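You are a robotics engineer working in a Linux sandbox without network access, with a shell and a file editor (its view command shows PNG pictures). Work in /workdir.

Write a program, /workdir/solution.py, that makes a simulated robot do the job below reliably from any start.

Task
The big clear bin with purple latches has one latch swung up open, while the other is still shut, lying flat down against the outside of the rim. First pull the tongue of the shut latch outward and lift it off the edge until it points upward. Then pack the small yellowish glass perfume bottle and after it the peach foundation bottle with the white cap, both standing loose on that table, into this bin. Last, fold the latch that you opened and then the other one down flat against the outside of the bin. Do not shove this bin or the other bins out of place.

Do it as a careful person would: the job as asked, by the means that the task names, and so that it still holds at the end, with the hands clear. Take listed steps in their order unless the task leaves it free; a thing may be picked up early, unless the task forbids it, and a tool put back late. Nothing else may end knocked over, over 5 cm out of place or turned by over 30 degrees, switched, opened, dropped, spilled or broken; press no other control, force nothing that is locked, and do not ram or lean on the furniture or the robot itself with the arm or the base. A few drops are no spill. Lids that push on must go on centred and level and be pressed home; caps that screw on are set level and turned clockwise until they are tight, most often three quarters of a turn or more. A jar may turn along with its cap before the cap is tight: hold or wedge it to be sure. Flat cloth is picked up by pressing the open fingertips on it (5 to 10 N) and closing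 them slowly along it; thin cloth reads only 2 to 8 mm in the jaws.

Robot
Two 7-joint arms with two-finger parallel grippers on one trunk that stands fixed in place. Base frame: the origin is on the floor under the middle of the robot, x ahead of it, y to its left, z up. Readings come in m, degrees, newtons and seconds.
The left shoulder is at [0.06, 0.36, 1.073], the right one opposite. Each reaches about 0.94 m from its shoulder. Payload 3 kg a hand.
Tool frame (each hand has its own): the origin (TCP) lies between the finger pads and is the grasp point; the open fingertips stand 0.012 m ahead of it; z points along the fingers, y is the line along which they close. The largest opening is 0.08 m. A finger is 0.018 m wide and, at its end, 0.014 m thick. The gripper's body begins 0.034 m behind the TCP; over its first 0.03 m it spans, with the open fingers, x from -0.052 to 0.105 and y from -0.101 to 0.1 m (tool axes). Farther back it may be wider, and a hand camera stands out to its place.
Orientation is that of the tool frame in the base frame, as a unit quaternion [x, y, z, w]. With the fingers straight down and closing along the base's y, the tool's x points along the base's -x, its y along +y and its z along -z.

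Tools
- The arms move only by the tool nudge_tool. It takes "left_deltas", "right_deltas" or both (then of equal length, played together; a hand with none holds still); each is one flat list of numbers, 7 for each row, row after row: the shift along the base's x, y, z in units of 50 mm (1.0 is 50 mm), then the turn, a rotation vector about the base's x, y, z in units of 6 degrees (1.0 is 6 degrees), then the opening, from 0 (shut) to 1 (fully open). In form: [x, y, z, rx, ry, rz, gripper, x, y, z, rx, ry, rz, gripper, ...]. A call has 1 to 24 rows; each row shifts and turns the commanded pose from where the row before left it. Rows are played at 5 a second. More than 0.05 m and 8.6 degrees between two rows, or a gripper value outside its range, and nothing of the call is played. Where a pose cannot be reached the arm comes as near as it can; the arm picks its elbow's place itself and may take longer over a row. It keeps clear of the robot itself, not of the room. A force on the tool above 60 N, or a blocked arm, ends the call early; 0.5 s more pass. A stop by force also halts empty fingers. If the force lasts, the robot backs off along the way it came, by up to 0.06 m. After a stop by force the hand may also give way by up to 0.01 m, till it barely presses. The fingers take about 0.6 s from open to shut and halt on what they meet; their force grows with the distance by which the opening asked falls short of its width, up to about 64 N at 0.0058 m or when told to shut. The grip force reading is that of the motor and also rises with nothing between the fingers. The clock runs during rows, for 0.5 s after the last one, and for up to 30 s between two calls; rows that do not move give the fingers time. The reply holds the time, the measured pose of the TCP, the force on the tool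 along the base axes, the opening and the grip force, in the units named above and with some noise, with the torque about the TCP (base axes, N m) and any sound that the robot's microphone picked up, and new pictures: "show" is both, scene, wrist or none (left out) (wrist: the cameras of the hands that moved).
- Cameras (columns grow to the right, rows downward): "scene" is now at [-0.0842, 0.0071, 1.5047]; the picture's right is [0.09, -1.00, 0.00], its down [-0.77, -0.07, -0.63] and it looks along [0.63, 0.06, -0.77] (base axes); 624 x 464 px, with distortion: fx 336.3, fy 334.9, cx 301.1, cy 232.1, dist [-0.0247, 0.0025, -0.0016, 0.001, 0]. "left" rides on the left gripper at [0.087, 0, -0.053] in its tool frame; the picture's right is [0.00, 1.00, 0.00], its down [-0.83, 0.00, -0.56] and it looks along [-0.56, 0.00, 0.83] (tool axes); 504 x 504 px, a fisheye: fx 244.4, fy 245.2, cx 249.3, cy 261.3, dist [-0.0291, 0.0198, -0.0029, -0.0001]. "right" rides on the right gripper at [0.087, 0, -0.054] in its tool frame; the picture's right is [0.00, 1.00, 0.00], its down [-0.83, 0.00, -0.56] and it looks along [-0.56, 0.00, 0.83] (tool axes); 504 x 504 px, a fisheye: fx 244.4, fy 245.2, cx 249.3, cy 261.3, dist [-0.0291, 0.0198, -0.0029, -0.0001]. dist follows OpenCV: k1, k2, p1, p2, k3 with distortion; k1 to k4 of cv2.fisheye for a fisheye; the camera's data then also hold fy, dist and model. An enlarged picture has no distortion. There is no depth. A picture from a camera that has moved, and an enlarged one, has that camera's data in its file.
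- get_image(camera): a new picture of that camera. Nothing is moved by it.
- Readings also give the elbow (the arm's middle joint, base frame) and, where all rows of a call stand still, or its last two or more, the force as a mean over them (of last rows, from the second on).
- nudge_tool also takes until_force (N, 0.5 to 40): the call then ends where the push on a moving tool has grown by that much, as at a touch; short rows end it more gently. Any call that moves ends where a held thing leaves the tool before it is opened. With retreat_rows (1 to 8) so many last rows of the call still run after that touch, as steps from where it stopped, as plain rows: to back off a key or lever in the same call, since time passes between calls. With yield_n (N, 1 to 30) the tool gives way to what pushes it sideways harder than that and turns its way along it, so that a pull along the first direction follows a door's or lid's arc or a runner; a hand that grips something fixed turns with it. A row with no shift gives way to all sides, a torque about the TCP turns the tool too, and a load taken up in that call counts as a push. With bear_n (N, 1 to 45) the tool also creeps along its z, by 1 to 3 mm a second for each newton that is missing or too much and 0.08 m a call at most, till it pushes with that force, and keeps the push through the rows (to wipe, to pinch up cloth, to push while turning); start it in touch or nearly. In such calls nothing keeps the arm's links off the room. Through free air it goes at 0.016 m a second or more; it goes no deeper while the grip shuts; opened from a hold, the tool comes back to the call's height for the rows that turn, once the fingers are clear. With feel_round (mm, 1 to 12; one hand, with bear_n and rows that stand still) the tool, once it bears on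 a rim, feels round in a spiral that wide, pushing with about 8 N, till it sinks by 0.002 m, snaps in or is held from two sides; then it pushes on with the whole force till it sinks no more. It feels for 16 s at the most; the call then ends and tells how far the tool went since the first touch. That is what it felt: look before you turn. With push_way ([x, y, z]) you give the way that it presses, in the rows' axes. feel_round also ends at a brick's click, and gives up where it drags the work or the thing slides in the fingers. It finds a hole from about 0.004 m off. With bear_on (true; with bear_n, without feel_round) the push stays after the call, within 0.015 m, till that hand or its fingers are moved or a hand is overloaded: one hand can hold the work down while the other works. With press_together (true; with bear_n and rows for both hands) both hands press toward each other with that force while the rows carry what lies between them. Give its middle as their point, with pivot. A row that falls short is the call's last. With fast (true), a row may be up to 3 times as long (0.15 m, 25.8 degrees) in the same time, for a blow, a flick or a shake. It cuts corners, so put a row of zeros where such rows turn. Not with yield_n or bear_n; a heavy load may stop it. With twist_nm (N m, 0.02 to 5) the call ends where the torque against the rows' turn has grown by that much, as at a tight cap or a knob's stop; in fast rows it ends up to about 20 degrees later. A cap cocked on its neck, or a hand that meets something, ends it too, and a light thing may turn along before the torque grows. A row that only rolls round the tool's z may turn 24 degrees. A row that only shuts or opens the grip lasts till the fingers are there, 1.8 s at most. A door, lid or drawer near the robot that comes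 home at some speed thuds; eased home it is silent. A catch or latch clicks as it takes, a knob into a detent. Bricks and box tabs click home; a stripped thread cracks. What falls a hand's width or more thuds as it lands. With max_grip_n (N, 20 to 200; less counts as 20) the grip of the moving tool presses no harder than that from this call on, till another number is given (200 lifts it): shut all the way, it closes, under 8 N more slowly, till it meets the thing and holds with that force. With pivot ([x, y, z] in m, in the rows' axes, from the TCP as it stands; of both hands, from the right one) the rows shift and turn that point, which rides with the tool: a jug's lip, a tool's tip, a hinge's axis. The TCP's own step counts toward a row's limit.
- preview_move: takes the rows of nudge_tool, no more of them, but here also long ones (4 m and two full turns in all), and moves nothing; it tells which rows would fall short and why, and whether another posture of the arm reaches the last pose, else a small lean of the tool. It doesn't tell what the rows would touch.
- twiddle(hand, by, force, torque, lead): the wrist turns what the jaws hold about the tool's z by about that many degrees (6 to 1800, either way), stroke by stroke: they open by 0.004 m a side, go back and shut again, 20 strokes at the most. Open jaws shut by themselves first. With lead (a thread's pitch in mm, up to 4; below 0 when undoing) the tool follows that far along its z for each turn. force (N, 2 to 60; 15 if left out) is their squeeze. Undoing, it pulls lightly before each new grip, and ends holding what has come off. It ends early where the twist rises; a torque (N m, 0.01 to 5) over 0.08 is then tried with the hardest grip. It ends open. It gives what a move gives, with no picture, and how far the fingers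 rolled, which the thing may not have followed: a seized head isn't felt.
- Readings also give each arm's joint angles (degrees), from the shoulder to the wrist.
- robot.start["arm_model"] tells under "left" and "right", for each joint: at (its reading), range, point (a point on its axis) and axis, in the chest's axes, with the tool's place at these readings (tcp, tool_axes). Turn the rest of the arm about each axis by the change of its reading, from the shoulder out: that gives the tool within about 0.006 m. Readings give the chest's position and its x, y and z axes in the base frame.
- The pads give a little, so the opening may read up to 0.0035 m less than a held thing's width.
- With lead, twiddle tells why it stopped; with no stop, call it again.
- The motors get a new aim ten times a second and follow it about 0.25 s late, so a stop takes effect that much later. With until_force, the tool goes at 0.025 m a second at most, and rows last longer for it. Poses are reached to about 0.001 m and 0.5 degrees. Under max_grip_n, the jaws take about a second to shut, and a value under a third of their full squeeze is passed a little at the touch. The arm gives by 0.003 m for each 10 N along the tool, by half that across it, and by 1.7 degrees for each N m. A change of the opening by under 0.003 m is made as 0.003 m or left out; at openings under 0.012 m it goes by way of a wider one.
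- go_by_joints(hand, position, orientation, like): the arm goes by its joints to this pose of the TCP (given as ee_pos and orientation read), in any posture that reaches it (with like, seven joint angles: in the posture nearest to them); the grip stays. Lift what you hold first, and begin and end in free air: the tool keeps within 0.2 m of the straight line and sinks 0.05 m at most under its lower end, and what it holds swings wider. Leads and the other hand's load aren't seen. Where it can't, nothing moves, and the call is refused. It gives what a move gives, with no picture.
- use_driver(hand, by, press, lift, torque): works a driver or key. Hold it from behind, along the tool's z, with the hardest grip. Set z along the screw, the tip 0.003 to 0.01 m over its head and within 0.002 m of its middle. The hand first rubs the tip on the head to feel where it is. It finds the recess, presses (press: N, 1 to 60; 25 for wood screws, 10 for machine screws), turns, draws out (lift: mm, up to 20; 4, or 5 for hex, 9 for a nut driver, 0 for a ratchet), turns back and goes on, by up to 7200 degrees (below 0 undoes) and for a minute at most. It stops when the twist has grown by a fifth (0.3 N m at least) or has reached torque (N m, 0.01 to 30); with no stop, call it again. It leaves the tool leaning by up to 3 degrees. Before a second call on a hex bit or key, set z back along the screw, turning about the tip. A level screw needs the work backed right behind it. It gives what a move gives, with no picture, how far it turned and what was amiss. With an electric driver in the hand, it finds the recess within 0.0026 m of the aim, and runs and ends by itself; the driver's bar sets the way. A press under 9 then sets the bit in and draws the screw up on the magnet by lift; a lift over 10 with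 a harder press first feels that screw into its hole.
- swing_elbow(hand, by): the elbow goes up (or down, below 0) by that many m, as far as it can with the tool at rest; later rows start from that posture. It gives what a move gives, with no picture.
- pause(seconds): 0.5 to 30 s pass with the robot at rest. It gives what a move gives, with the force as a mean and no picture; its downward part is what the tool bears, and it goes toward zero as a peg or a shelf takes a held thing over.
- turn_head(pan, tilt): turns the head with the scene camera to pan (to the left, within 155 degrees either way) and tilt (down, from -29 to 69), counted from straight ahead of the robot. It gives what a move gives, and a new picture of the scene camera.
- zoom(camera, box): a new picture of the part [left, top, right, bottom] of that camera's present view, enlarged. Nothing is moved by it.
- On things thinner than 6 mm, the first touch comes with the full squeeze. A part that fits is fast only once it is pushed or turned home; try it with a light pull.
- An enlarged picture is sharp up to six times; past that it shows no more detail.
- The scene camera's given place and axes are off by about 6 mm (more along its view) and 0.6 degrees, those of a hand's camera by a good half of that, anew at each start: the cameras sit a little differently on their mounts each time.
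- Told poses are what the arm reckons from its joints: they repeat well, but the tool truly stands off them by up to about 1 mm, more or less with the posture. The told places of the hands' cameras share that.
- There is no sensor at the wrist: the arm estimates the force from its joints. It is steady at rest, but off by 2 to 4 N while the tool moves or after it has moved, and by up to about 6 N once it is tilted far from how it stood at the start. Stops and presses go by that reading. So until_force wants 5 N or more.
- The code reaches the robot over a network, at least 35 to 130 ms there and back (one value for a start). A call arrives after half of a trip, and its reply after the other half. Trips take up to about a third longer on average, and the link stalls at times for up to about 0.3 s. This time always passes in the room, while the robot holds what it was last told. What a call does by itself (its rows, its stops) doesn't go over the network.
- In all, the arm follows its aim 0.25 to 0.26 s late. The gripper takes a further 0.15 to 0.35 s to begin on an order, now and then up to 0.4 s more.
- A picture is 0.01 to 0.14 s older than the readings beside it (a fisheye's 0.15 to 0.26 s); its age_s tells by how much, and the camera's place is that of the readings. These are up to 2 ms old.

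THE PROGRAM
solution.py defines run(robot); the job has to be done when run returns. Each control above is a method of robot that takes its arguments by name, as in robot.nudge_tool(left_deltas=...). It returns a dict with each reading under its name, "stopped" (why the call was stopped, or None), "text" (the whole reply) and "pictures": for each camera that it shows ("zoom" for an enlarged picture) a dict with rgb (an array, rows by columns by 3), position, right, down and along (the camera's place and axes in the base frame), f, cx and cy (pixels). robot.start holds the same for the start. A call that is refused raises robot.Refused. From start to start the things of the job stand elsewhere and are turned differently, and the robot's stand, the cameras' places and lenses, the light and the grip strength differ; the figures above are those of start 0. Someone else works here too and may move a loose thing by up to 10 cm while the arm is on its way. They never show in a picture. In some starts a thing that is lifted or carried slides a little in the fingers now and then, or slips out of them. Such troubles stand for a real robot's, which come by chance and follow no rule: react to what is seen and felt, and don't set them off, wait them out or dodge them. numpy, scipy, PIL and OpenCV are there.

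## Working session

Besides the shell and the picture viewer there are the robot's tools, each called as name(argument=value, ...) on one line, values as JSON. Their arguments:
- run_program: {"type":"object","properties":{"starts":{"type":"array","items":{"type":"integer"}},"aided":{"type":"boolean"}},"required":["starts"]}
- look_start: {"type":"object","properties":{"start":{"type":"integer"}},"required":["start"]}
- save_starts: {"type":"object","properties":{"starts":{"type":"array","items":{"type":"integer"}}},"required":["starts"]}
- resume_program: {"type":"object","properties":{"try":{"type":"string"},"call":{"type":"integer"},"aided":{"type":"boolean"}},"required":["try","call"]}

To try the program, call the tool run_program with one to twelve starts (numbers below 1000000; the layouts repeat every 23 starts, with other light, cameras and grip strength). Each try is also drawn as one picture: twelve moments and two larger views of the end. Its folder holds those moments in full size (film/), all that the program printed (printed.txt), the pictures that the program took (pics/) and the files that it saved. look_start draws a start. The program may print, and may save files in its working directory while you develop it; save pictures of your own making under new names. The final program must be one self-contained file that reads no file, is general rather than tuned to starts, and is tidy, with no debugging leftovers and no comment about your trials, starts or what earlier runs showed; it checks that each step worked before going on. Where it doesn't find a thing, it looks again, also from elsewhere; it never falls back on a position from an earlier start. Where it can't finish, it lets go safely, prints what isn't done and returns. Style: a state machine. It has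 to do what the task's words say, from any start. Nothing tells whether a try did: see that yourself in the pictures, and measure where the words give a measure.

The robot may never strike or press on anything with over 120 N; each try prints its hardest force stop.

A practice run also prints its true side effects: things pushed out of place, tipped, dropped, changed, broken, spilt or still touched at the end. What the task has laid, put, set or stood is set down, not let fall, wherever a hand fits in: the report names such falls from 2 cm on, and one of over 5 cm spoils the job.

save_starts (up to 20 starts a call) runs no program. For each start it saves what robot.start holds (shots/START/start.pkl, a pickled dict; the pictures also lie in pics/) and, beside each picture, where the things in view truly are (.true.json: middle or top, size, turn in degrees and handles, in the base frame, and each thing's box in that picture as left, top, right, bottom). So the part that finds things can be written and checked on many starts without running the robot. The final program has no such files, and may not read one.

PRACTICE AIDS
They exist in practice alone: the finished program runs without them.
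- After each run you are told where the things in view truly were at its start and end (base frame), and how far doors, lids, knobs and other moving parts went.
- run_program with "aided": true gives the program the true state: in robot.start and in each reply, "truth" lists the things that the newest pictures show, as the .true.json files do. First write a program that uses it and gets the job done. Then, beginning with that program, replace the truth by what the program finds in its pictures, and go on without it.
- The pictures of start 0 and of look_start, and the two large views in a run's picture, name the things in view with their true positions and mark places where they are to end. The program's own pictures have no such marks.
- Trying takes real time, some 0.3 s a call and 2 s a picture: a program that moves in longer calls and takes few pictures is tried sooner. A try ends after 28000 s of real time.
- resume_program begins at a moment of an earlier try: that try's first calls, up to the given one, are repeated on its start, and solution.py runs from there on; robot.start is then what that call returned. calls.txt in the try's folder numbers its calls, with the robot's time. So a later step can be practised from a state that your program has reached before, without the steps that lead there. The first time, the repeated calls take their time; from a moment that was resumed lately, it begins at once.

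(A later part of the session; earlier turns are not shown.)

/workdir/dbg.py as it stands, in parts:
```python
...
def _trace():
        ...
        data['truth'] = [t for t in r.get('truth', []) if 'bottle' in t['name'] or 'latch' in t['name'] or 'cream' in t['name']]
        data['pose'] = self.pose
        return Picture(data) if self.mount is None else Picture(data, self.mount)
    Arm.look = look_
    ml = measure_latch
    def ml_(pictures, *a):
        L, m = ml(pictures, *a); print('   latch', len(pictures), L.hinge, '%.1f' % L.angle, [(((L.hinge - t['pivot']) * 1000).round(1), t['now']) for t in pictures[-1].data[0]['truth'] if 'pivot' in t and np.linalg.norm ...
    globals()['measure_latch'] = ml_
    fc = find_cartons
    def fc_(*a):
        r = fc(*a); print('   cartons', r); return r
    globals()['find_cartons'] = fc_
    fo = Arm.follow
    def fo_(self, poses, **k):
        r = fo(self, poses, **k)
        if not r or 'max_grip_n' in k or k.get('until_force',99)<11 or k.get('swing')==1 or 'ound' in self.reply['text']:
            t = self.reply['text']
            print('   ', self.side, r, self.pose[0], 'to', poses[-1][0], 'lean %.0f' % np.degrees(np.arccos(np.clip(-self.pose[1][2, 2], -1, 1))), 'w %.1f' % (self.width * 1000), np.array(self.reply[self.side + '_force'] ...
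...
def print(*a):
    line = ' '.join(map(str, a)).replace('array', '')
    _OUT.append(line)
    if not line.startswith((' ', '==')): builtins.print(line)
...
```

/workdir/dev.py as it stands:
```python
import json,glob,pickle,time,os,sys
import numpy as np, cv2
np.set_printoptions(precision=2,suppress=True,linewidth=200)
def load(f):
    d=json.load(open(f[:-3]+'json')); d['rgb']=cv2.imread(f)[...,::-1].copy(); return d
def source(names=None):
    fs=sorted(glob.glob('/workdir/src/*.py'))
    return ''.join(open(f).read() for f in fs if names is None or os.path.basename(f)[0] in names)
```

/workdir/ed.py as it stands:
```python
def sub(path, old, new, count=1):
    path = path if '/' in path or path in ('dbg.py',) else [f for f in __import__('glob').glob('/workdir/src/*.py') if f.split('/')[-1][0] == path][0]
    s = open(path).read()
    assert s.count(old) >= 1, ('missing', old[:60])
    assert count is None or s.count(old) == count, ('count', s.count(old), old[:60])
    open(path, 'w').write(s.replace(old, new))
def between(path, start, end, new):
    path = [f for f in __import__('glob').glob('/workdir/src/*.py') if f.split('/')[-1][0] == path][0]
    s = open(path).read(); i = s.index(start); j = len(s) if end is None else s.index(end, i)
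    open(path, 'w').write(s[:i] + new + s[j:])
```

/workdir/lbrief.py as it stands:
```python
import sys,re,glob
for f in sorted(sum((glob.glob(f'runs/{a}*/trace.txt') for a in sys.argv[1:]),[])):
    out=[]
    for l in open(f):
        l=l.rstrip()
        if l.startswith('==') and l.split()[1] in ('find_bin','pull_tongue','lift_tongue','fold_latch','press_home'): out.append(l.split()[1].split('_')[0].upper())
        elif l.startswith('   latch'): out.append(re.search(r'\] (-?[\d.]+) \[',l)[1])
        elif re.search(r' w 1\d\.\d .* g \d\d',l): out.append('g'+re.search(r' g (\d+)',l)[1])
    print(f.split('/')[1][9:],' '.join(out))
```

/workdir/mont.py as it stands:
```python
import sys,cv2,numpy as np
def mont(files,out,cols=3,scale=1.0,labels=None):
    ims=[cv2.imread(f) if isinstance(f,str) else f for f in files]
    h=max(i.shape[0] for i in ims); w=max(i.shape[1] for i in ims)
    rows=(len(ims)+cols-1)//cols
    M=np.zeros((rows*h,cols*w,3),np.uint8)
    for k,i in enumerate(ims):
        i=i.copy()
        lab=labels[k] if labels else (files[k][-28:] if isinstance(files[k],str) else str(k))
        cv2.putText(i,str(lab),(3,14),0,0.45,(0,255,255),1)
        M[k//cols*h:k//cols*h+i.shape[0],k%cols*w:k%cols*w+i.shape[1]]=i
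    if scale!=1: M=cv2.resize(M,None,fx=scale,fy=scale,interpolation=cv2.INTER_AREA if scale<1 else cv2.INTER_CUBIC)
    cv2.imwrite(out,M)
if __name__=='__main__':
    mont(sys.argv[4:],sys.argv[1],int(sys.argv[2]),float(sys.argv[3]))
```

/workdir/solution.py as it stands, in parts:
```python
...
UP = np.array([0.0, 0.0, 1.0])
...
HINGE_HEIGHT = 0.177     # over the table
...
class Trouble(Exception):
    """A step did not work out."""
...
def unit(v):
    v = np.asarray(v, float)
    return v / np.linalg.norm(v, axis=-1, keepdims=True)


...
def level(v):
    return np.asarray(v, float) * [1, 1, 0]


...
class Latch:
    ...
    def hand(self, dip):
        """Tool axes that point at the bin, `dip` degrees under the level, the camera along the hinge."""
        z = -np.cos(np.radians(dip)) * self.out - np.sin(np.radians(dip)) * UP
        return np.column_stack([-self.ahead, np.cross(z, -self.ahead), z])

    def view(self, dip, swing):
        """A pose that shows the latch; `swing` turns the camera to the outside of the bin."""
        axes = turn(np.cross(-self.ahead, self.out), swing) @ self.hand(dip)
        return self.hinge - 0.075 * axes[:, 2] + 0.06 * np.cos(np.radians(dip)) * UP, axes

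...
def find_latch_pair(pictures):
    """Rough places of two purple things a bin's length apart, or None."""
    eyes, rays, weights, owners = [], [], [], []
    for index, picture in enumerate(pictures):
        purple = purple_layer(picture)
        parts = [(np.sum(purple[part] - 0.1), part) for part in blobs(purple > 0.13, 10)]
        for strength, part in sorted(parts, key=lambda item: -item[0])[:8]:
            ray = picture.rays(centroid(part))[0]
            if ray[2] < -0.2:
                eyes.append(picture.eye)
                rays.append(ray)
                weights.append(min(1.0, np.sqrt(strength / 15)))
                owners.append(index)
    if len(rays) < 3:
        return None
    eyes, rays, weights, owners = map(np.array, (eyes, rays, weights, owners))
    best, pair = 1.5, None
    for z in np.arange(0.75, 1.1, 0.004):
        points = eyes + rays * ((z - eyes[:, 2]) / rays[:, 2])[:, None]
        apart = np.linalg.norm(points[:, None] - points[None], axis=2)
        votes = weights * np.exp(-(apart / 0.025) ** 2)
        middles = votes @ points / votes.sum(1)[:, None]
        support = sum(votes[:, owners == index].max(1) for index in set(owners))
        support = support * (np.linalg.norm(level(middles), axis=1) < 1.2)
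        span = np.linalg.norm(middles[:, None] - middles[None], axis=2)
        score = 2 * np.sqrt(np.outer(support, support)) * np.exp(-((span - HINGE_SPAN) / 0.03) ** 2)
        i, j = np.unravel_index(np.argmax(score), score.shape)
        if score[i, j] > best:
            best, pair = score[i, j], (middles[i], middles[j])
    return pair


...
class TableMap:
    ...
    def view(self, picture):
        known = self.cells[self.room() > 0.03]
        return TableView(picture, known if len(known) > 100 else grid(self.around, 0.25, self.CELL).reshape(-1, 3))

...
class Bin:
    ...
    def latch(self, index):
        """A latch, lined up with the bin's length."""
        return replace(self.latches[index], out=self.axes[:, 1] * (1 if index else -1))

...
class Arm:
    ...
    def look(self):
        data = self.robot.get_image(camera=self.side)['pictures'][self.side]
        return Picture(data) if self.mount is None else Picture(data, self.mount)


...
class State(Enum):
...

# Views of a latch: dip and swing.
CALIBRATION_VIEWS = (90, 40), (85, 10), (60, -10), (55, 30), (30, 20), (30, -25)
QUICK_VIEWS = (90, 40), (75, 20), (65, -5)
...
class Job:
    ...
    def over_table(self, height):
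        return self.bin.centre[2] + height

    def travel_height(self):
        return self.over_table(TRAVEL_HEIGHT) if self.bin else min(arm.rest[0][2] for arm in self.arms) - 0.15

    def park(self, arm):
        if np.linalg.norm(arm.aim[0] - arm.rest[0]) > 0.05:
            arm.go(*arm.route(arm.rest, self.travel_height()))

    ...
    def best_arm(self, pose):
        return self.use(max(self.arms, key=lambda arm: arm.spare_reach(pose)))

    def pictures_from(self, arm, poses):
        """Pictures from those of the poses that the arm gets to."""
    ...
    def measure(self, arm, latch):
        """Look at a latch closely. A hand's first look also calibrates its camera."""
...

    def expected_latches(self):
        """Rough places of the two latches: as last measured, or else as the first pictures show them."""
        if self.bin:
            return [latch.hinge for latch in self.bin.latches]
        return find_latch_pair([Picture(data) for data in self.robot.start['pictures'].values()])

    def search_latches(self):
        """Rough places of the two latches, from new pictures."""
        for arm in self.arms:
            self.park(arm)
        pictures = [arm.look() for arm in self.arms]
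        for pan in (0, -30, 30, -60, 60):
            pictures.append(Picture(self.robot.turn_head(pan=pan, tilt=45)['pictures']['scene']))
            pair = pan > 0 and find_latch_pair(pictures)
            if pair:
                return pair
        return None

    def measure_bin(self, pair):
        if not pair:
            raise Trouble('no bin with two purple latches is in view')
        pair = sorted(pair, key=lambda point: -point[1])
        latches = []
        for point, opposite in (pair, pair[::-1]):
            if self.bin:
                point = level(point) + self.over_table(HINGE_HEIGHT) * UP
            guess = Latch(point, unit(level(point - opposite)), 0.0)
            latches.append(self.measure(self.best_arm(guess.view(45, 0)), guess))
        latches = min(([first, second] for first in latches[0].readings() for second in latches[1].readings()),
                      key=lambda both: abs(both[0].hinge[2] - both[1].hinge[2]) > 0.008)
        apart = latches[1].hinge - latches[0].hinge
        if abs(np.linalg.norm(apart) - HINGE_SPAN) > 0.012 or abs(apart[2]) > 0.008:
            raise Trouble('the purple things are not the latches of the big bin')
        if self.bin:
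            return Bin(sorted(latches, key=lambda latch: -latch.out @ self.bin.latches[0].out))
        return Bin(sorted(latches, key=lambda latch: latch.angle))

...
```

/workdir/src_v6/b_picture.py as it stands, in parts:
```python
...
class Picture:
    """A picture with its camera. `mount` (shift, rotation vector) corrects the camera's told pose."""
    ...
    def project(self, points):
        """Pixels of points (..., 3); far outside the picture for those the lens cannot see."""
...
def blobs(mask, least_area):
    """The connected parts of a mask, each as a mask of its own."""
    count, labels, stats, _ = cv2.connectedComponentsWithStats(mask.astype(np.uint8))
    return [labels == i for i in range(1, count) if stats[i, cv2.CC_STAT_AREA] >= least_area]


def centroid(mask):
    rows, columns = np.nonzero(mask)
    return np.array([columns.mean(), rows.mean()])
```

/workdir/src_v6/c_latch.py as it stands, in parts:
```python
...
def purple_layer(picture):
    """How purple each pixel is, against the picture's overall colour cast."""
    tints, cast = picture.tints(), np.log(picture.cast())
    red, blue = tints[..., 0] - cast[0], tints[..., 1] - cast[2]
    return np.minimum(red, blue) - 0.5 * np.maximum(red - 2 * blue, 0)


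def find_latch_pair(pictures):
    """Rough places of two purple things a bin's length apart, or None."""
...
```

save_starts(starts=[500020,500021,500022,500023,500024,500025,500026,500027,500028,500029,500030,500031,500032,500033,500034,500035,500036,500037,500038,500039])

```text
shots/500020: start.pkl, pics/000_scene.true.json, pics/000_right.true.json, pics/000_left.true.json
shots/500021: start.pkl, pics/000_scene.true.json, pics/000_right.true.json, pics/000_left.true.json
shots/500022: start.pkl, pics/000_scene.true.json, pics/000_right.true.json, pics/000_left.true.json
shots/500023: start.pkl, pics/000_scene.true.json, pics/000_right.true.json, pics/000_left.true.json
shots/500024: start.pkl, pics/000_scene.true.json, pics/000_right.true.json, pics/000_left.true.json
shots/500025: start.pkl, pics/000_scene.true.json, pics/000_right.true.json, pics/000_left.true.json
shots/500026: start.pkl, pics/000_scene.true.json, pics/000_right.true.json, pics/000_left.true.json
shots/500027: start.pkl, pics/000_scene.true.json, pics/000_right.true.json, pics/000_left.true.json
shots/500028: start.pkl, pics/000_scene.true.json, pics/000_right.true.json, pics/000_left.true.json
shots/500029: start.pkl, pics/000_scene.true.json, pics/000_right.true.json, pics/000_left.true.json
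shots/500030: start.pkl, pics/000_scene.true.json, pics/000_right.true.json, pics/000_left.true.json
shots/500031: start.pkl, pics/000_scene.true.json, pics/000_right.true.json, pics/000_left.true.json
shots/500032: start.pkl, pics/000_scene.true.json, pics/000_right.true.json, pics/000_left.true.json
shots/500033: start.pkl, pics/000_scene.true.json, pics/000_right.true.json, pics/000_left.true.json
shots/500034: start.pkl, pics/000_scene.true.json, pics/000_right.true.json, pics/000_left.true.json
shots/500035: start.pkl, pics/000_scene.true.json, pics/000_right.true.json, pics/000_left.true.json
shots/500036: start.pkl, pics/000_scene.true.json, pics/000_right.true.json, pics/000_left.true.json
shots/500037: start.pkl, pics/000_scene.true.json, pics/000_right.true.json, pics/000_left.true.json
shots/500038: start.pkl, pics/000_scene.true.json, pics/000_right.true.json, pics/000_left.true.json
shots/500039: start.pkl, pics/000_scene.true.json, pics/000_right.true.json, pics/000_left.true.json
```

save_starts(starts=[500040,500041,500042,500043,500044,500045,500046,500047,500048,500049,500050,500051,500052,500053,500054,500055,500056,500057,500058,500059])

```text
shots/500040: start.pkl, pics/000_scene.true.json, pics/000_right.true.json, pics/000_left.true.json
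shots/500041: start.pkl, pics/000_scene.true.json, pics/000_right.true.json, pics/000_left.true.json
shots/500042: start.pkl, pics/000_scene.true.json, pics/000_right.true.json, pics/000_left.true.json
shots/500043: start.pkl, pics/000_scene.true.json, pics/000_right.true.json, pics/000_left.true.json
shots/500044: start.pkl, pics/000_scene.true.json, pics/000_right.true.json, pics/000_left.true.json
shots/500045: start.pkl, pics/000_scene.true.json, pics/000_right.true.json, pics/000_left.true.json
shots/500046: start.pkl, pics/000_scene.true.json, pics/000_right.true.json, pics/000_left.true.json
shots/500047: start.pkl, pics/000_scene.true.json, pics/000_right.true.json, pics/000_left.true.json
shots/500048: start.pkl, pics/000_scene.true.json, pics/000_right.true.json, pics/000_left.true.json
shots/500049: start.pkl, pics/000_scene.true.json, pics/000_right.true.json, pics/000_left.true.json
shots/500050: start.pkl, pics/000_scene.true.json, pics/000_right.true.json, pics/000_left.true.json
shots/500051: start.pkl, pics/000_scene.true.json, pics/000_right.true.json, pics/000_left.true.json
shots/500052: start.pkl, pics/000_scene.true.json, pics/000_right.true.json, pics/000_left.true.json
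shots/500053: start.pkl, pics/000_scene.true.json, pics/000_right.true.json, pics/000_left.true.json
shots/500054: start.pkl, pics/000_scene.true.json, pics/000_right.true.json, pics/000_left.true.json
shots/500055: start.pkl, pics/000_scene.true.json, pics/000_right.true.json, pics/000_left.true.json
shots/500056: start.pkl, pics/000_scene.true.json, pics/000_right.true.json, pics/000_left.true.json
shots/500057: start.pkl, pics/000_scene.true.json, pics/000_right.true.json, pics/000_left.true.json
shots/500058: start.pkl, pics/000_scene.true.json, pics/000_right.true.json, pics/000_left.true.json
shots/500059: start.pkl, pics/000_scene.true.json, pics/000_right.true.json, pics/000_left.true.json
```

save_starts(starts=[500060,500061,500062,500063,500064,500065,500066,500067,500068,500069,500070,500071,500072,500073,500074,500075,500076,500077,500078,500079])

```text
shots/500060: start.pkl, pics/000_scene.true.json, pics/000_right.true.json, pics/000_left.true.json
shots/500061: start.pkl, pics/000_scene.true.json, pics/000_right.true.json, pics/000_left.true.json
shots/500062: start.pkl, pics/000_scene.true.json, pics/000_right.true.json, pics/000_left.true.json
shots/500063: start.pkl, pics/000_scene.true.json, pics/000_right.true.json, pics/000_left.true.json
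shots/500064: start.pkl, pics/000_scene.true.json, pics/000_right.true.json, pics/000_left.true.json
shots/500065: start.pkl, pics/000_scene.true.json, pics/000_right.true.json, pics/000_left.true.json
shots/500066: start.pkl, pics/000_scene.true.json, pics/000_right.true.json, pics/000_left.true.json
shots/500067: start.pkl, pics/000_scene.true.json, pics/000_right.true.json, pics/000_left.true.json
shots/500068: start.pkl, pics/000_scene.true.json, pics/000_right.true.json, pics/000_left.true.json
shots/500069: start.pkl, pics/000_scene.true.json, pics/000_right.true.json, pics/000_left.true.json
shots/500070: start.pkl, pics/000_scene.true.json, pics/000_right.true.json, pics/000_left.true.json
shots/500071: start.pkl, pics/000_scene.true.json, pics/000_right.true.json, pics/000_left.true.json
shots/500072: start.pkl, pics/000_scene.true.json, pics/000_right.true.json, pics/000_left.true.json
shots/500073: start.pkl, pics/000_scene.true.json, pics/000_right.true.json, pics/000_left.true.json
shots/500074: start.pkl, pics/000_scene.true.json, pics/000_right.true.json, pics/000_left.true.json
shots/500075: start.pkl, pics/000_scene.true.json, pics/000_right.true.json, pics/000_left.true.json
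shots/500076: start.pkl, pics/000_scene.true.json, pics/000_right.true.json, pics/000_left.true.json
shots/500077: start.pkl, pics/000_scene.true.json, pics/000_right.true.json, pics/000_left.true.json
shots/500078: start.pkl, pics/000_scene.true.json, pics/000_right.true.json, pics/000_left.true.json
shots/500079: start.pkl, pics/000_scene.true.json, pics/000_right.true.json, pics/000_left.true.json
```

save_starts(starts=[500080,500081,500082,500083,500084,500085,500086,500087,500088,500089,500090,500091,500092,500093,500094,500095,500096,500097,500098,500099])

```text
shots/500080: start.pkl, pics/000_scene.true.json, pics/000_right.true.json, pics/000_left.true.json
shots/500081: start.pkl, pics/000_scene.true.json, pics/000_right.true.json, pics/000_left.true.json
shots/500082: start.pkl, pics/000_scene.true.json, pics/000_right.true.json, pics/000_left.true.json
shots/500083: start.pkl, pics/000_scene.true.json, pics/000_right.true.json, pics/000_left.true.json
shots/500084: start.pkl, pics/000_scene.true.json, pics/000_right.true.json, pics/000_left.true.json
shots/500085: start.pkl, pics/000_scene.true.json, pics/000_right.true.json, pics/000_left.true.json
shots/500086: start.pkl, pics/000_scene.true.json, pics/000_right.true.json, pics/000_left.true.json
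shots/500087: start.pkl, pics/000_scene.true.json, pics/000_right.true.json, pics/000_left.true.json
shots/500088: start.pkl, pics/000_scene.true.json, pics/000_right.true.json, pics/000_left.true.json
shots/500089: start.pkl, pics/000_scene.true.json, pics/000_right.true.json, pics/000_left.true.json
shots/500090: start.pkl, pics/000_scene.true.json, pics/000_right.true.json, pics/000_left.true.json
shots/500091: start.pkl, pics/000_scene.true.json, pics/000_right.true.json, pics/000_left.true.json
shots/500092: start.pkl, pics/000_scene.true.json, pics/000_right.true.json, pics/000_left.true.json
shots/500093: start.pkl, pics/000_scene.true.json, pics/000_right.true.json, pics/000_left.true.json
shots/500094: start.pkl, pics/000_scene.true.json, pics/000_right.true.json, pics/000_left.true.json
shots/500095: start.pkl, pics/000_scene.true.json, pics/000_right.true.json, pics/000_left.true.json
shots/500096: start.pkl, pics/000_scene.true.json, pics/000_right.true.json, pics/000_left.true.json
shots/500097: start.pkl, pics/000_scene.true.json, pics/000_right.true.json, pics/000_left.true.json
shots/500098: start.pkl, pics/000_scene.true.json, pics/000_right.true.json, pics/000_left.true.json
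shots/500099: start.pkl, pics/000_scene.true.json, pics/000_right.true.json, pics/000_left.true.json
```

```bash
cd /workdir && export OMP_NUM_THREADS=1 && cat > t_pair.py <<'E'
from dev import *
exec(source('abc'))
def hinges(s):
    H={}
    for s2 in os.listdir('shots'):
        if int(s2)%23==s%23:
            for f in glob.glob(f'shots/{s2}/pics/*.true.json'):
                for t in json.load(open(f))['things']:
                    if 'pivot' in t: H[t['now']>90]=np.array(t['pivot'])
    return H[False],H[True]
if __name__=='__main__':
  E=[]
  for s in sorted(map(int,os.listdir('shots'))):
    a,b=hinges(s); st=pickle.load(open(f'shots/{s}/start.pkl','rb'))
    P=find_latch_pair([Picture(d) for d in st['pictures'].values()])
    if P is None: print(s,s%23,None); continue
    P=sorted(P,key=lambda p:p[1]); e=max(np.linalg.norm(P[0]-a),np.linalg.norm(P[1]-b)); E.append(e)
    if e>0.028: print(s,s%23,np.round((P[0]-a)*1000),np.round((P[1]-b)*1000))
  print(len(E),np.percentile(E,[50,90,100])*1000)
E
python3 t_pair.py
```

```text
3 3 [-25. -13.  16.] [ -9. -10.  16.]
5 5 [-29.  -4.  12.] [-15.   1.  12.]
8 8 [-19. -15.  15.] [-5. -8. 15.]
9 9 [-24.  -4.  15.] [-7.  2. 15.]
12 12 [-36.  17.  10.] [ 6. 12. 10.]
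19 19 [-23.  -9.  20.] [-11.  -9.  20.]
23 0 [-26. -11.  13.] [-11.  -4.  13.]
24 1 [-29. -15.  24.] [-7. -5. 24.]
253014 14 [ 25.  32. -68.] [ 77.  30. -68.]
500000 3 [-34. -23.  24.] [-15. -18.  24.]
500004 7 [-31. -16.  17.] [-19. -10.  17.]
500005 8 [-32.  -7.  11.] [-10.   4.  11.]
500008 11 [-25. -20.  24.] [ -7. -15.  24.]
500009 12 [-24.  -9.  14.] [-21.   2.  14.]
500013 16 [-27.  -9.  24.] [-13.  -7.  24.]
500014 17 [-34. -13.  20.] [-12. -10.  20.]
500019 22 [-24.  -6.  15.] [-10.  -2.  15.]
500021 1 [-27.  -5.  12.] [-4.  4. 12.]
500025 5 [-28. -18.  16.] [-9. -8. 16.]
500031 11 [-30.   3.  12.] [-9.  4. 12.]
500033 13 [-25.  -9.  17.] [-8. -6. 17.]
500034 14 [-30.  -3.   8.] [-9.  2.  8.]
500038 18 [-27. -22.  15.] [ -6. -14.  15.]
500040 20 [-33. -18.  24.] [-19. -12.  24.]
500043 0 [-26. -13.  21.] [-13.  -6.  21.]
500044 1 [-22. -13.  20.] [-7. -3. 20.]
500050 7 [-35.  -9.  13.] [-14.  -3.  13.]
500054 11 [-32.  -8.  16.] [-16.  -9.  16.]
500055 12 [-35.  -7.  18.] [-4. -1. 18.]
500057 14 [-25. -15.  12.] [-9. -9. 12.]
500058 15 [-24.  -9.  19.] [-10.  -3.  19.]
500059 16 [-29. -15.  20.] [-6. -9. 20.]
500060 17 [-21. -10.  16.] [-8.  2. 16.]
500061 18 [-20. -15.  15.] [ -3. -13.  15.]
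500063 20 [-11. -19.  20.] [ -6. -12.  20.]
500067 1 [-23. -10.  16.] [-10.  -3.  16.]
500068 2 [-21.   6.  20.] [-9.  1. 20.]
500069 3 [-25. -18.  16.] [ -4. -13.  16.]
500073 7 [-26. -20.  25.] [-14. -11.  25.]
500076 10 [-33. -13.  27.] [-15. -11.  27.]
500078 12 [-37.  -5.  18.] [-14.  -7.  18.]
500080 14 [-32. -25.  28.] [ 12. -24.  28.]
500083 17 [-23. -21.  12.] [-6. -6. 12.]
500094 5 [-4. -4. -8.] [35.  8. -8.]
127 [ 24.6   38.55 107.39]
```

```bash
cd /workdir && export OMP_NUM_THREADS=1 && python3 - <<'E'
from ed import *
sub('c','''    """Rough places of two purple things a bin's length apart, or None."""''','''    """Two purple things a bin's length apart as rough latches, the left one first; or an empty list."""''')
sub('c','''    if len(rays) < 3:
        return None
''','''    if len(rays) < 3:
        return []
''')
sub('c',"    best, pair = 1.5, None\n","    best, pair = 1.5, []\n")
sub('c','''            best, pair = score[i, j], (middles[i], middles[j])
    return pair
''','''            best, pair = score[i, j], sorted(middles[[i, j]], key=lambda point: -point[1])
    return [Latch(point, unit(level(point - opposite)), 0.0) for point, opposite in zip(pair, pair[::-1])]
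''')
sub('j','''# Views of a latch: dip and swing.
''','''# Views of a latch from well above: how far outside the bin, and how far short of the latch.
HIGH_VIEWS = (0.19, 0.1), (0.11, -0.03), (-0.08, 0.05)
# Close views of it: dip and swing.
''')
sub('j',"for arm in self.arms) - 0.15","for arm in self.arms) - 0.08")
between('j',"    def expected_latches(self):","        latches = min(([first, second]",'''    def expected_latches(self):
        """The two latches roughly: as last measured, or else where the first pictures show them."""
        if self.bin:
            return self.bin.latches
        return self.sight_latches([Picture(data) for data in self.robot.start['pictures'].values()])

    def search_latches(self):
        """The two latches roughly, from new pictures all round."""
        for arm in self.arms:
            self.park(arm)
        scenes = [Picture(self.robot.turn_head(pan=pan, tilt=45)['pictures']['scene']) for pan in (45, -45, 0)]
        return self.sight_latches([arm.look() for arm in self.arms] + scenes)

    def sight_latches(self, far_pictures):
        """Pictures from afar may leave the latches' height open. Settle it before a hand comes near them."""
        pictures = []
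        for guess in reversed(find_latch_pair(far_pictures)):
            over = level(guess.hinge) + self.travel_height() * UP
            poses = [(over + out * guess.out - short * guess.ahead, guess.hand(90)) for out, short in HIGH_VIEWS]
            arm = self.best_arm(poses[0])
            pictures += self.pictures_from(arm, map(arm.drawn_in, poses))
        return find_latch_pair(pictures)

    def measure_bin(self, guesses):
        if not guesses:
            raise Trouble('no bin with two purple latches is in view')
        latches = []
        for guess in guesses:
            if self.bin:
                guess = replace(guess, hinge=level(guess.hinge) + self.over_table(HINGE_HEIGHT) * UP)
            latches.append(self.measure(self.best_arm(guess.view(45, 0)), guess))
''')
sub('dbg.py',"    fc = find_cartons\n","""    fp = find_latch_pair
    def fp_(P):
        r = fp(P); print('   pair', len(P), [l.hinge for l in r]); return r
    globals()['find_latch_pair'] = fp_
    fc = find_cartons
""")
E
cat src/*.py > solution.py; python3 lint.py
cat > only_find.py <<'E'

Job.next_step = lambda self: State.DONE
Job.withdraw = lambda self: None
E
cat src/*.py dbg.py only_find.py > solution.py
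```

```text
1658 lines
```

run_program(starts=[253014,500080,500094,500043,500004,500005,500068,500078], aided=true)

```text
start 253014: the program ran to its end; ended at 77 s after 76 calls; force stops 0; side effects: none; picture: runs/050_start253014/film.png
truly, at the start (base frame, m): purple bin latch middle [0.706, 0.068, 0.906], turned to 0.0 degrees (shut 0.0, open 180.0); slim perfume bottle middle [0.672, -0.474, 0.782], turned 1.0 degrees; brow kit bin middle [0.704, 0.256, 0.827], turned 1.0 degrees; peach foundation bottle middle [0.71, -0.231, 0.796], turned 167.0 degrees; purple bin latch middle [0.702, 0.444, 0.923], turned to 180.0 degrees (shut 0.0, open 180.0); white brow kit middle [0.91, -0.106, 0.803], turned 100.0 degrees; cream brow kit middle [0.663, 0.32, 0.783], turned 108.0 degrees; white brow kit middle [0.952, -0.101, 0.824], turned 70.0 degrees; navy brow kit middle [0.737, 0.162, 0.819], turned 109.0 degrees; cream brow kit middle [0.904, -0.1, 0.785], turned -93.0 degrees; mascara bag middle [0.649, 0.338, 0.759], turned 91.0 degrees; mascara bag middle [0.652, 0.172, 0.795], turned 88.0 degrees; blush lip balm middle [0.916, 0.092, 0.83], turned 165.0 degrees; blush lip balm middle [0.889, 0.121, 0.83], turned -5.0 degrees
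truly, at the end (base frame, m): purple bin latch middle [0.706, 0.068, 0.906], turned to 0.0 degrees (shut 0.0, open 180.0); slim perfume bottle middle [0.672, -0.474, 0.782], turned 1.0 degrees; brow kit bin middle [0.704, 0.256, 0.827], turned 1.0 degrees; peach foundation bottle middle [0.71, -0.231, 0.796], turned 167.0 degrees; purple bin latch middle [0.702, 0.444, 0.923], turned to 180.0 degrees (shut 0.0, open 180.0); navy brow kit middle [0.737, 0.162, 0.819], turned 109.0 degrees; mascara bag middle [0.652, 0.172, 0.795], turned 88.0 degrees; mascara bag middle [0.759, 0.172, 0.795], turned 91.0 degrees; mascara bag middle [0.651, 0.173, 0.759], turned 90.0 degrees; blush lip balm middle [0.889, 0.121, 0.83], turned -5.0 degrees; mascara bag middle [0.76, 0.173, 0.759], turned 91.0 degrees; blush lip balm middle [0.916, 0.092, 0.83], turned 165.0 degrees; white brow kit middle [0.91, -0.106, 0.803], turned 100.0 degrees; lip balm bag middle [0.924, 0.094, 0.801], turned 2.0 degrees; cream brow kit middle [0.904, -0.1, 0.785], turned -93.0 degrees; peach lip balm middle [0.868, 0.114, 0.751], turned 1.0 degrees
truly, parts that move: purple bin latch turns from 0 (shut) to 180 (open) degrees: 0 at the start, 0 to 0 on the way, 0 at the end; purple bin latch turns from 0 (shut) to 180 (open) degrees: 180 at the start, 180 to 180 on the way, 180 at the end
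Done.

start 500080: the program ran to its end; ended at 71 s after 76 calls; force stops 0; side effects: none; picture: runs/050_start500080/film.png
truly, at the start (base frame, m): purple bin latch middle [0.706, 0.068, 0.906], turned to 0.0 degrees (shut 0.0, open 180.0); slim perfume bottle middle [0.672, -0.474, 0.782], turned 1.0 degrees; brow kit bin middle [0.704, 0.256, 0.827], turned 1.0 degrees; peach foundation bottle middle [0.71, -0.231, 0.796], turned 167.0 degrees; purple bin latch middle [0.702, 0.444, 0.923], turned to 180.0 degrees (shut 0.0, open 180.0); cream brow kit middle [0.663, 0.32, 0.783], turned 108.0 degrees; mascara bag middle [0.652, 0.172, 0.795], turned 88.0 degrees; mascara bag middle [0.649, 0.338, 0.759], turned 91.0 degrees
truly, at the end (base frame, m): purple bin latch middle [0.706, 0.068, 0.906], turned to 0.0 degrees (shut 0.0, open 180.0); slim perfume bottle middle [0.672, -0.474, 0.782], turned 1.0 degrees; brow kit bin middle [0.704, 0.256, 0.827], turned 1.0 degrees; peach foundation bottle middle [0.71, -0.231, 0.796], turned 167.0 degrees; purple bin latch middle [0.702, 0.444, 0.923], turned to 180.0 degrees (shut 0.0, open 180.0); navy brow kit middle [0.737, 0.162, 0.819], turned 109.0 degrees; mascara bag middle [0.652, 0.172, 0.795], turned 88.0 degrees; mascara bag middle [0.759, 0.172, 0.795], turned 91.0 degrees; mascara bag middle [0.651, 0.173, 0.759], turned 90.0 degrees; blush lip balm middle [0.889, 0.12, 0.83], turned -5.0 degrees; mascara bag middle [0.76, 0.173, 0.759], turned 91.0 degrees; blush lip balm middle [0.916, 0.092, 0.83], turned 165.0 degrees; white brow kit middle [0.91, -0.106, 0.803], turned 100.0 degrees; lip balm bag middle [0.924, 0.094, 0.801], turned 2.0 degrees; peach lip balm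 middle [0.868, 0.114, 0.751], turned 1.0 degrees; cream brow kit middle [0.904, -0.101, 0.785], turned -93.0 degrees
truly, parts that move: purple bin latch turns from 0 (shut) to 180 (open) degrees: 0 at the start, 0 to 0 on the way, 0 at the end; purple bin latch turns from 0 (shut) to 180 (open) degrees: 180 at the start, 180 to 180 on the way, 180 at the end
Done.

start 500094: the program ran to its end; ended at 70 s after 76 calls; force stops 0; side effects: none; picture: runs/050_start500094/film.png
truly, at the start (base frame, m): purple bin latch middle [0.726, 0.125, 0.91], turned to 0.0 degrees (shut 0.0, open 180.0); slim perfume bottle middle [0.792, -0.26, 0.786], turned -115.0 degrees; brow kit bin middle [0.71, 0.313, 0.831], turned 5.0 degrees; peach foundation bottle middle [0.833, -0.167, 0.8], turned 17.0 degrees; purple bin latch middle [0.694, 0.5, 0.927], turned to 180.0 degrees (shut 0.0, open 180.0); white brow kit middle [0.941, -0.034, 0.807], turned 104.0 degrees; cream brow kit middle [0.935, -0.029, 0.789], turned -89.0 degrees; white brow kit middle [0.983, -0.025, 0.829], turned 74.0 degrees; navy brow kit middle [0.749, 0.221, 0.823], turned 113.0 degrees; brick lipstick middle [0.813, -0.373, 0.816], turned 90.0 degrees; brick lipstick middle [0.84, -0.377, 0.831], turned 24.0 degrees
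truly, at the end (base frame, m): purple bin latch middle [0.726, 0.125, 0.91], turned to 0.0 degrees (shut 0.0, open 180.0); slim perfume bottle middle [0.792, -0.26, 0.786], turned -115.0 degrees; brow kit bin middle [0.71, 0.313, 0.831], turned 5.0 degrees; peach foundation bottle middle [0.833, -0.167, 0.8], turned 17.0 degrees; purple bin latch middle [0.694, 0.5, 0.927], turned to 180.0 degrees (shut 0.0, open 180.0); navy brow kit middle [0.749, 0.221, 0.823], turned 113.0 degrees; mascara bag middle [0.664, 0.225, 0.799], turned 92.0 degrees; mascara bag middle [0.77, 0.232, 0.799], turned 95.0 degrees; mascara bag middle [0.663, 0.226, 0.763], turned 94.0 degrees; blush lip balm middle [0.904, 0.191, 0.834], turned 0.0 degrees; mascara bag middle [0.771, 0.234, 0.763], turned 96.0 degrees; blush lip balm middle [0.932, 0.164, 0.834], turned 169.0 degrees; white brow kit middle [0.941, -0.034, 0.807], turned 104.0 degrees; lip balm bag middle [0.94, 0.167, 0.805], turned 7.0 degrees; cream brow kit middle [0.935, -0.029, 0.789], turned -89.0 degrees; peach lip balm middle [0.883, 0.183, 0.755], turned 5.0 degrees
truly, parts that move: purple bin latch turns from 0 (shut) to 180 (open) degrees: 0 at the start, 0 to 0 on the way, 0 at the end; purple bin latch turns from 0 (shut) to 180 (open) degrees: 180 at the start, 180 to 180 on the way, 180 at the end
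Done.

start 500043: the program ran to its end; ended at 73 s after 75 calls; force stops 0; side effects: none; picture: runs/050_start500043/film.png
truly, at the start (base frame, m): purple bin latch middle [0.701, -0.127, 0.904], turned to 0.0 degrees (shut 0.0, open 180.0); slim perfume bottle middle [0.707, -0.337, 0.781], turned 60.0 degrees; brow kit bin middle [0.706, 0.06, 0.826], turned -1.0 degrees; peach foundation bottle middle [0.605, -0.243, 0.795], turned 77.0 degrees; purple bin latch middle [0.711, 0.248, 0.921], turned to 180.0 degrees (shut 0.0, open 180.0); navy brow kit middle [0.735, -0.035, 0.818], turned 107.0 degrees
truly, at the end (base frame, m): purple bin latch middle [0.701, -0.127, 0.904], turned to 0.0 degrees (shut 0.0, open 180.0); slim perfume bottle middle [0.707, -0.337, 0.781], turned 60.0 degrees; brow kit bin middle [0.706, 0.06, 0.826], turned -1.0 degrees; peach foundation bottle middle [0.605, -0.243, 0.795], turned 77.0 degrees; purple bin latch middle [0.711, 0.248, 0.921], turned to 180.0 degrees (shut 0.0, open 180.0); navy brow kit middle [0.735, -0.035, 0.818], turned 107.0 degrees; mascara bag middle [0.651, -0.022, 0.794], turned 85.0 degrees; mascara bag middle [0.758, -0.026, 0.794], turned 89.0 degrees; mascara bag middle [0.65, -0.02, 0.758], turned 88.0 degrees; mascara bag middle [0.759, -0.024, 0.758], turned 89.0 degrees; wand concealer bag middle [0.23, 0.729, 0.905], turned 8.0 degrees; white brow kit middle [0.943, -0.238, 0.802], turned 93.0 degrees; cream brow kit middle [0.938, -0.231, 0.784], turned -99.0 degrees; wand concealer bag middle [0.225, 0.727, 0.869], turned 99.0 degrees; white brow kit middle [0.985, -0.237, 0.823], turned 64.0 degrees; blush lip balm middle [0.947, -0.01, 0.829], turned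 -11.0 degrees
truly, parts that move: purple bin latch turns from 0 (shut) to 180 (open) degrees: 0 at the start, 0 to 0 on the way, 0 at the end; purple bin latch turns from 0 (shut) to 180 (open) degrees: 180 at the start, 180 to 180 on the way, 180 at the end
Done.

start 500004: the program ran to its end; ended at 73 s after 76 calls; force stops 0; side effects: none; picture: runs/050_start500004/film.png
truly, at the start (base frame, m): purple bin latch middle [0.689, 0.168, 0.905], turned to 0.0 degrees (shut 0.0, open 180.0); slim perfume bottle middle [0.75, -0.004, 0.781], turned -151.0 degrees; brow kit bin middle [0.671, 0.355, 0.826], turned 5.0 degrees; peach foundation bottle middle [0.652, -0.246, 0.795], turned 114.0 degrees; purple bin latch middle [0.654, 0.542, 0.922], turned to 180.0 degrees (shut 0.0, open 180.0)
truly, at the end (base frame, m): purple bin latch middle [0.689, 0.168, 0.905], turned to 0.0 degrees (shut 0.0, open 180.0); slim perfume bottle middle [0.75, -0.004, 0.781], turned -151.0 degrees; brow kit bin middle [0.671, 0.355, 0.826], turned 5.0 degrees; peach foundation bottle middle [0.652, -0.246, 0.795], turned 114.0 degrees; purple bin latch middle [0.654, 0.542, 0.922], turned to 180.0 degrees (shut 0.0, open 180.0); navy brow kit middle [0.711, 0.264, 0.818], turned 113.0 degrees; mascara bag middle [0.626, 0.267, 0.794], turned 92.0 degrees; mascara bag middle [0.732, 0.275, 0.794], turned 96.0 degrees; mascara bag middle [0.625, 0.268, 0.758], turned 95.0 degrees; blush lip balm middle [0.867, 0.235, 0.829], turned 0.0 degrees; mascara bag middle [0.733, 0.277, 0.758], turned 96.0 degrees; blush lip balm middle [0.895, 0.208, 0.829], turned 169.0 degrees; white brow kit middle [0.905, 0.011, 0.802], turned 104.0 degrees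; cream brow kit middle [0.899, 0.016, 0.784], turned -88.0 degrees; lip balm bag middle [0.903, 0.211, 0.8], turned 7.0 degrees; peach lip balm middle [0.846, 0.227, 0.75], turned 5.0 degrees
truly, parts that move: purple bin latch turns from 0 (shut) to 180 (open) degrees: 0 at the start, 0 to 0 on the way, 0 at the end; purple bin latch turns from 0 (shut) to 180 (open) degrees: 180 at the start, 180 to 180 on the way, 180 at the end
Done.

start 500005: the program ran to its end; ended at 72 s after 76 calls; force stops 0; side effects: none; picture: runs/050_start500005/film.png
truly, at the start (base frame, m): purple bin latch middle [0.708, 0.112, 0.906], turned to 0.0 degrees (shut 0.0, open 180.0); slim perfume bottle middle [0.602, -0.368, 0.783], turned 113.0 degrees; brow kit bin middle [0.652, 0.292, 0.828], turned 17.0 degrees; peach foundation bottle middle [0.74, -0.066, 0.797], turned 122.0 degrees; purple bin latch middle [0.597, 0.471, 0.923], turned to 180.0 degrees (shut 0.0, open 180.0); cream brow kit middle [0.595, 0.342, 0.784], turned 125.0 degrees; mascara bag middle [0.576, 0.355, 0.76], turned 108.0 degrees; mascara bag middle [0.627, 0.196, 0.796], turned 104.0 degrees
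truly, at the end (base frame, m): purple bin latch middle [0.708, 0.112, 0.906], turned to 0.0 degrees (shut 0.0, open 180.0); slim perfume bottle middle [0.602, -0.368, 0.783], turned 113.0 degrees; brow kit bin middle [0.652, 0.292, 0.828], turned 17.0 degrees; peach foundation bottle middle [0.74, -0.066, 0.797], turned 122.0 degrees; purple bin latch middle [0.597, 0.471, 0.923], turned to 180.0 degrees (shut 0.0, open 180.0); navy brow kit middle [0.71, 0.21, 0.82], turned 125.0 degrees; mascara bag middle [0.627, 0.196, 0.796], turned 104.0 degrees; mascara bag middle [0.729, 0.226, 0.796], turned 107.0 degrees; mascara bag middle [0.625, 0.197, 0.76], turned 107.0 degrees; blush lip balm middle [0.894, 0.164, 0.83], turned -1.0 degrees; blush lip balm middle [0.922, 0.137, 0.83], turned 168.0 degrees; mascara bag middle [0.729, 0.228, 0.76], turned 108.0 degrees; lip balm bag middle [0.929, 0.14, 0.801], turned 6.0 degrees; white brow kit middle [0.927, -0.061, 0.803], turned 103.0 degrees; peach lip balm middle [0.873, 0.157, 0.751], turned 4.0 degrees; cream brow kit middle [0.921, -0.055, 0.785], turned -89.0 degrees
truly, parts that move: purple bin latch turns from 0 (shut) to 180 (open) degrees: 0 at the start, 0 to 0 on the way, 0 at the end; purple bin latch turns from 0 (shut) to 180 (open) degrees: 180 at the start, 180 to 180 on the way, 180 at the end
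Done.

start 500068: the program ran to its end; ended at 64 s after 60 calls; force stops 0; side effects: none; picture: runs/050_start500068/film.png
truly, at the start (base frame, m): purple bin latch middle [0.502, -0.427, 0.917], turned to 0.0 degrees (shut 0.0, open 180.0); slim perfume bottle middle [0.391, -0.733, 0.794], turned -149.0 degrees; brow kit bin middle [0.645, -0.305, 0.839], turned -50.0 degrees; peach foundation bottle middle [0.252, -0.697, 0.808], turned -75.0 degrees; purple bin latch middle [0.789, -0.184, 0.934], turned to 180.0 degrees (shut 0.0, open 180.0)
truly, at the end (base frame, m): purple bin latch middle [0.502, -0.427, 0.917], turned to 0.0 degrees (shut 0.0, open 180.0); slim perfume bottle middle [0.391, -0.733, 0.794], turned -149.0 degrees; brow kit bin middle [0.645, -0.305, 0.839], turned -50.0 degrees; peach foundation bottle middle [0.252, -0.697, 0.808], turned -75.0 degrees; purple bin latch middle [0.789, -0.184, 0.934], turned to 180.0 degrees (shut 0.0, open 180.0); navy brow kit middle [0.593, -0.391, 0.831], turned 58.0 degrees; mascara bag middle [0.547, -0.319, 0.807], turned 37.0 degrees; mascara bag middle [0.615, -0.401, 0.807], turned 41.0 degrees; mascara bag middle [0.548, -0.317, 0.771], turned 40.0 degrees; mascara bag middle [0.617, -0.401, 0.771], turned 41.0 degrees; blush lip balm middle [0.759, -0.548, 0.842], turned -51.0 degrees; cream brow kit middle [0.706, -0.294, 0.795], turned 61.0 degrees; cream brow kit middle [0.669, -0.233, 0.795], turned 58.0 degrees; blush lip balm middle [0.756, -0.587, 0.842], turned 118.0 degrees; white brow kit middle [0.609, -0.719, 0.815], turned 53.0 degrees; cream brow kit middle [0.609, -0.711, 0.797], turned -139.0 degrees
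truly, parts that move: purple bin latch turns from 0 (shut) to 180 (open) degrees: 0 at the start, 0 to 0 on the way, 0 at the end; purple bin latch turns from 0 (shut) to 180 (open) degrees: 180 at the start, 180 to 180 on the way, 180 at the end
Done.

start 500078: the program ran to its end; ended at 71 s after 76 calls; force stops 0; side effects: none; picture: runs/050_start500078/film.png
truly, at the start (base frame, m): purple bin latch middle [0.757, 0.0, 0.915], turned to 0.0 degrees (shut 0.0, open 180.0); slim perfume bottle middle [0.621, -0.497, 0.792], turned 75.0 degrees; brow kit bin middle [0.768, 0.187, 0.837], turned -4.0 degrees; peach foundation bottle middle [0.719, -0.408, 0.806], turned -81.0 degrees; purple bin latch middle [0.78, 0.375, 0.932], turned to 180.0 degrees (shut 0.0, open 180.0); mascara bag middle [0.71, 0.107, 0.805], turned 83.0 degrees; cream brow kit middle [0.732, 0.254, 0.793], turned 104.0 degrees; navy brow kit middle [0.794, 0.091, 0.829], turned 104.0 degrees; mascara bag middle [0.719, 0.273, 0.769], turned 87.0 degrees; mascara bag middle [0.709, 0.109, 0.769], turned 86.0 degrees; cream brow kit middle [0.802, 0.239, 0.793], turned 108.0 degrees
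truly, at the end (base frame, m): purple bin latch middle [0.757, 0.0, 0.915], turned to 0.0 degrees (shut 0.0, open 180.0); slim perfume bottle middle [0.621, -0.497, 0.792], turned 75.0 degrees; brow kit bin middle [0.768, 0.187, 0.837], turned -4.0 degrees; peach foundation bottle middle [0.719, -0.408, 0.806], turned -81.0 degrees; purple bin latch middle [0.78, 0.375, 0.932], turned to 180.0 degrees (shut 0.0, open 180.0); navy brow kit middle [0.794, 0.091, 0.829], turned 104.0 degrees; mascara bag middle [0.71, 0.107, 0.805], turned 83.0 degrees; mascara bag middle [0.817, 0.099, 0.805], turned 87.0 degrees; mascara bag middle [0.709, 0.109, 0.769], turned 86.0 degrees; blush lip balm middle [0.943, 0.038, 0.84], turned -9.0 degrees; mascara bag middle [0.818, 0.101, 0.769], turned 87.0 degrees; blush lip balm middle [0.967, 0.007, 0.84], turned 161.0 degrees; white brow kit middle [0.947, -0.189, 0.813], turned 96.0 degrees; lip balm bag middle [0.975, 0.009, 0.81], turned -2.0 degrees; cream brow kit middle [0.941, -0.183, 0.795], turned -97.0 degrees; peach lip balm middle [0.921, 0.034, 0.76], turned -4.0 degrees
truly, parts that move: purple bin latch turns from 0 (shut) to 180 (open) degrees: 0 at the start, 0 to 0 on the way, 0 at the end; purple bin latch turns from 0 (shut) to 180 (open) degrees: 180 at the start, 180 to 180 on the way, 180 at the end
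Done.
```

```bash
cd /workdir && export OMP_NUM_THREADS=1 && cat > t_hi.py <<'E'
from t_pair import *
from mont import mont
from itertools import combinations
for k,r in enumerate(sorted(glob.glob(f'runs/{sys.argv[1]}_start*'))):
    s=int(r.split('start')[1]); a,b=hinges(s)
    fs=[f for f in sorted(glob.glob(r+'/pics/*.png')) if '/000_' not in f][:6]
    P=[Picture(load(f)) for f in fs]; L=find_latch_pair(P)
    worst=0;none=0
    for c in combinations(range(6),4):
        M=find_latch_pair([P[i] for i in c])
        if M: worst=max(worst,np.linalg.norm(M[1].hinge-a),np.linalg.norm(M[0].hinge-b))
        else: none+=1
    S=[]
    for p in P:
        pu=purple_layer(p); parts=[(np.sum(pu[x]-0.1),centroid(x)) for x in blobs(pu>0.13,10)]
        near=lambda q:[st for st,c in parts if np.linalg.norm(c-p.project(q))<25]
        S.append('%.0f/%.0f/%.0f'%(max(near(a),default=0),max(near(b),default=0),max([st for st,c in parts if min(np.linalg.norm(c-p.project(q)) for q in (a,b))>=25],default=0)))
    print(s,np.round((L[1].hinge-a)*1000),np.round((L[0].hinge-b)*1000),'any4: worst %.0f none %d'%(worst*1000,none),' '.join(S))
    if k==0: mont([cv2.imread(f) for f in fs],'v/a.png',3,0.8,[f[-12:] for f in fs])
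E
python3 t_hi.py 050; python3 lbrief.py 050; grep -c cannot runs/050*/trace.txt | tr '\n' ' '; head -30 runs/050_start253014/calls.txt | tr '\n' ';'
```

```text
253014 [-7. -3.  4.] [4. 1. 4.] any4: worst 13 none 0 67/24/3 63/0/8 23/101/2 0/214/2 0/215/0 1/63/0
500004 [-12.  -7.   5.] [-1.  4.  5.] any4: worst 25 none 0 97/39/3 120/24/3 25/97/2 1/142/4 4/147/6 6/100/1
500005 [-14.  -4.   7.] [1. 6. 7.] any4: worst 26 none 0 112/51/3 121/52/0 39/158/0 5/202/1 5/250/1 10/104/1
500043 [-17.  -6.  13.] [-3. -1. 13.] any4: worst 29 none 0 104/25/1 128/1/1 30/142/1 1/157/1 0/181/0 3/94/0
500068 [-13.   2.   4.] [-3. -6.  4.] any4: worst 23 none 0 90/18/0 101/7/1 20/129/1 0/64/0 0/32/0 1/80/1
500078 [-12.  -3.   6.] [-6. -1.  6.] any4: worst 23 none 0 103/25/1 131/7/1 32/147/0 4/169/0 2/184/0 2/111/0
500080 [-11.  -1.   4.] [-3.  3.  4.] any4: worst 22 none 0 105/3/1 138/0/2 35/139/2 3/181/1 2/168/0 13/113/0
500094 [-12.  -7.   4.] [ 4. -3.  4.] any4: worst 18 none 0 105/20/1 119/3/2 24/104/1 2/208/2 1/229/4 8/97/3
253014 FIND 180.0 0.6
500004 FIND 180.1 0.9
500005 FIND 180.2 0.4
500043 FIND 181.0 1.5
500068 FIND 180.6 0.9
500078 FIND 179.6 0.3
500080 FIND 180.1 0.5
500094 FIND 180.4 1.5
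runs/050_start253014/trace.txt:0 runs/050_start500004/trace.txt:0 runs/050_start500005/trace.txt:0 runs/050_start500043/trace.txt:0 runs/050_start500068/trace.txt:1 runs/050_start500078/trace.txt:0 runs/050_start500080/trace.txt:0 runs/050_start500094/trace.txt:0 1 3.1 s nudge_tool;2 3.2 s preview_move;3 4.1 s nudge_tool;4 5.9 s nudge_tool;5 6.0 s get_image;6 6.2 s preview_move;7 7.7 s nudge_tool;8 9.0 s nudge_tool;9 9.1 s get_image;10 9.4 s preview_move;11 11.2 s nudge_tool;12 12.5 s nudge_tool;13 12.6 s get_image;14 18.0 s nudge_tool;15 18.2 s preview_move;16 19.0 s nudge_tool;17 22.6 s nudge_tool;18 22.8 s get_image;19 22.9 s preview_move;20 24.6 s nudge_tool;21 25.8 s nudge_tool;22 25.9 s get_image;23 26.1 s preview_move;24 27.9 s nudge_tool;25 29.1 s nudge_tool;26 29.3 s get_image;27 29.5 s preview_move;28 30.3 s nudge_tool;29 33.3 s nudge_tool;30 33.5 s get_image;
```

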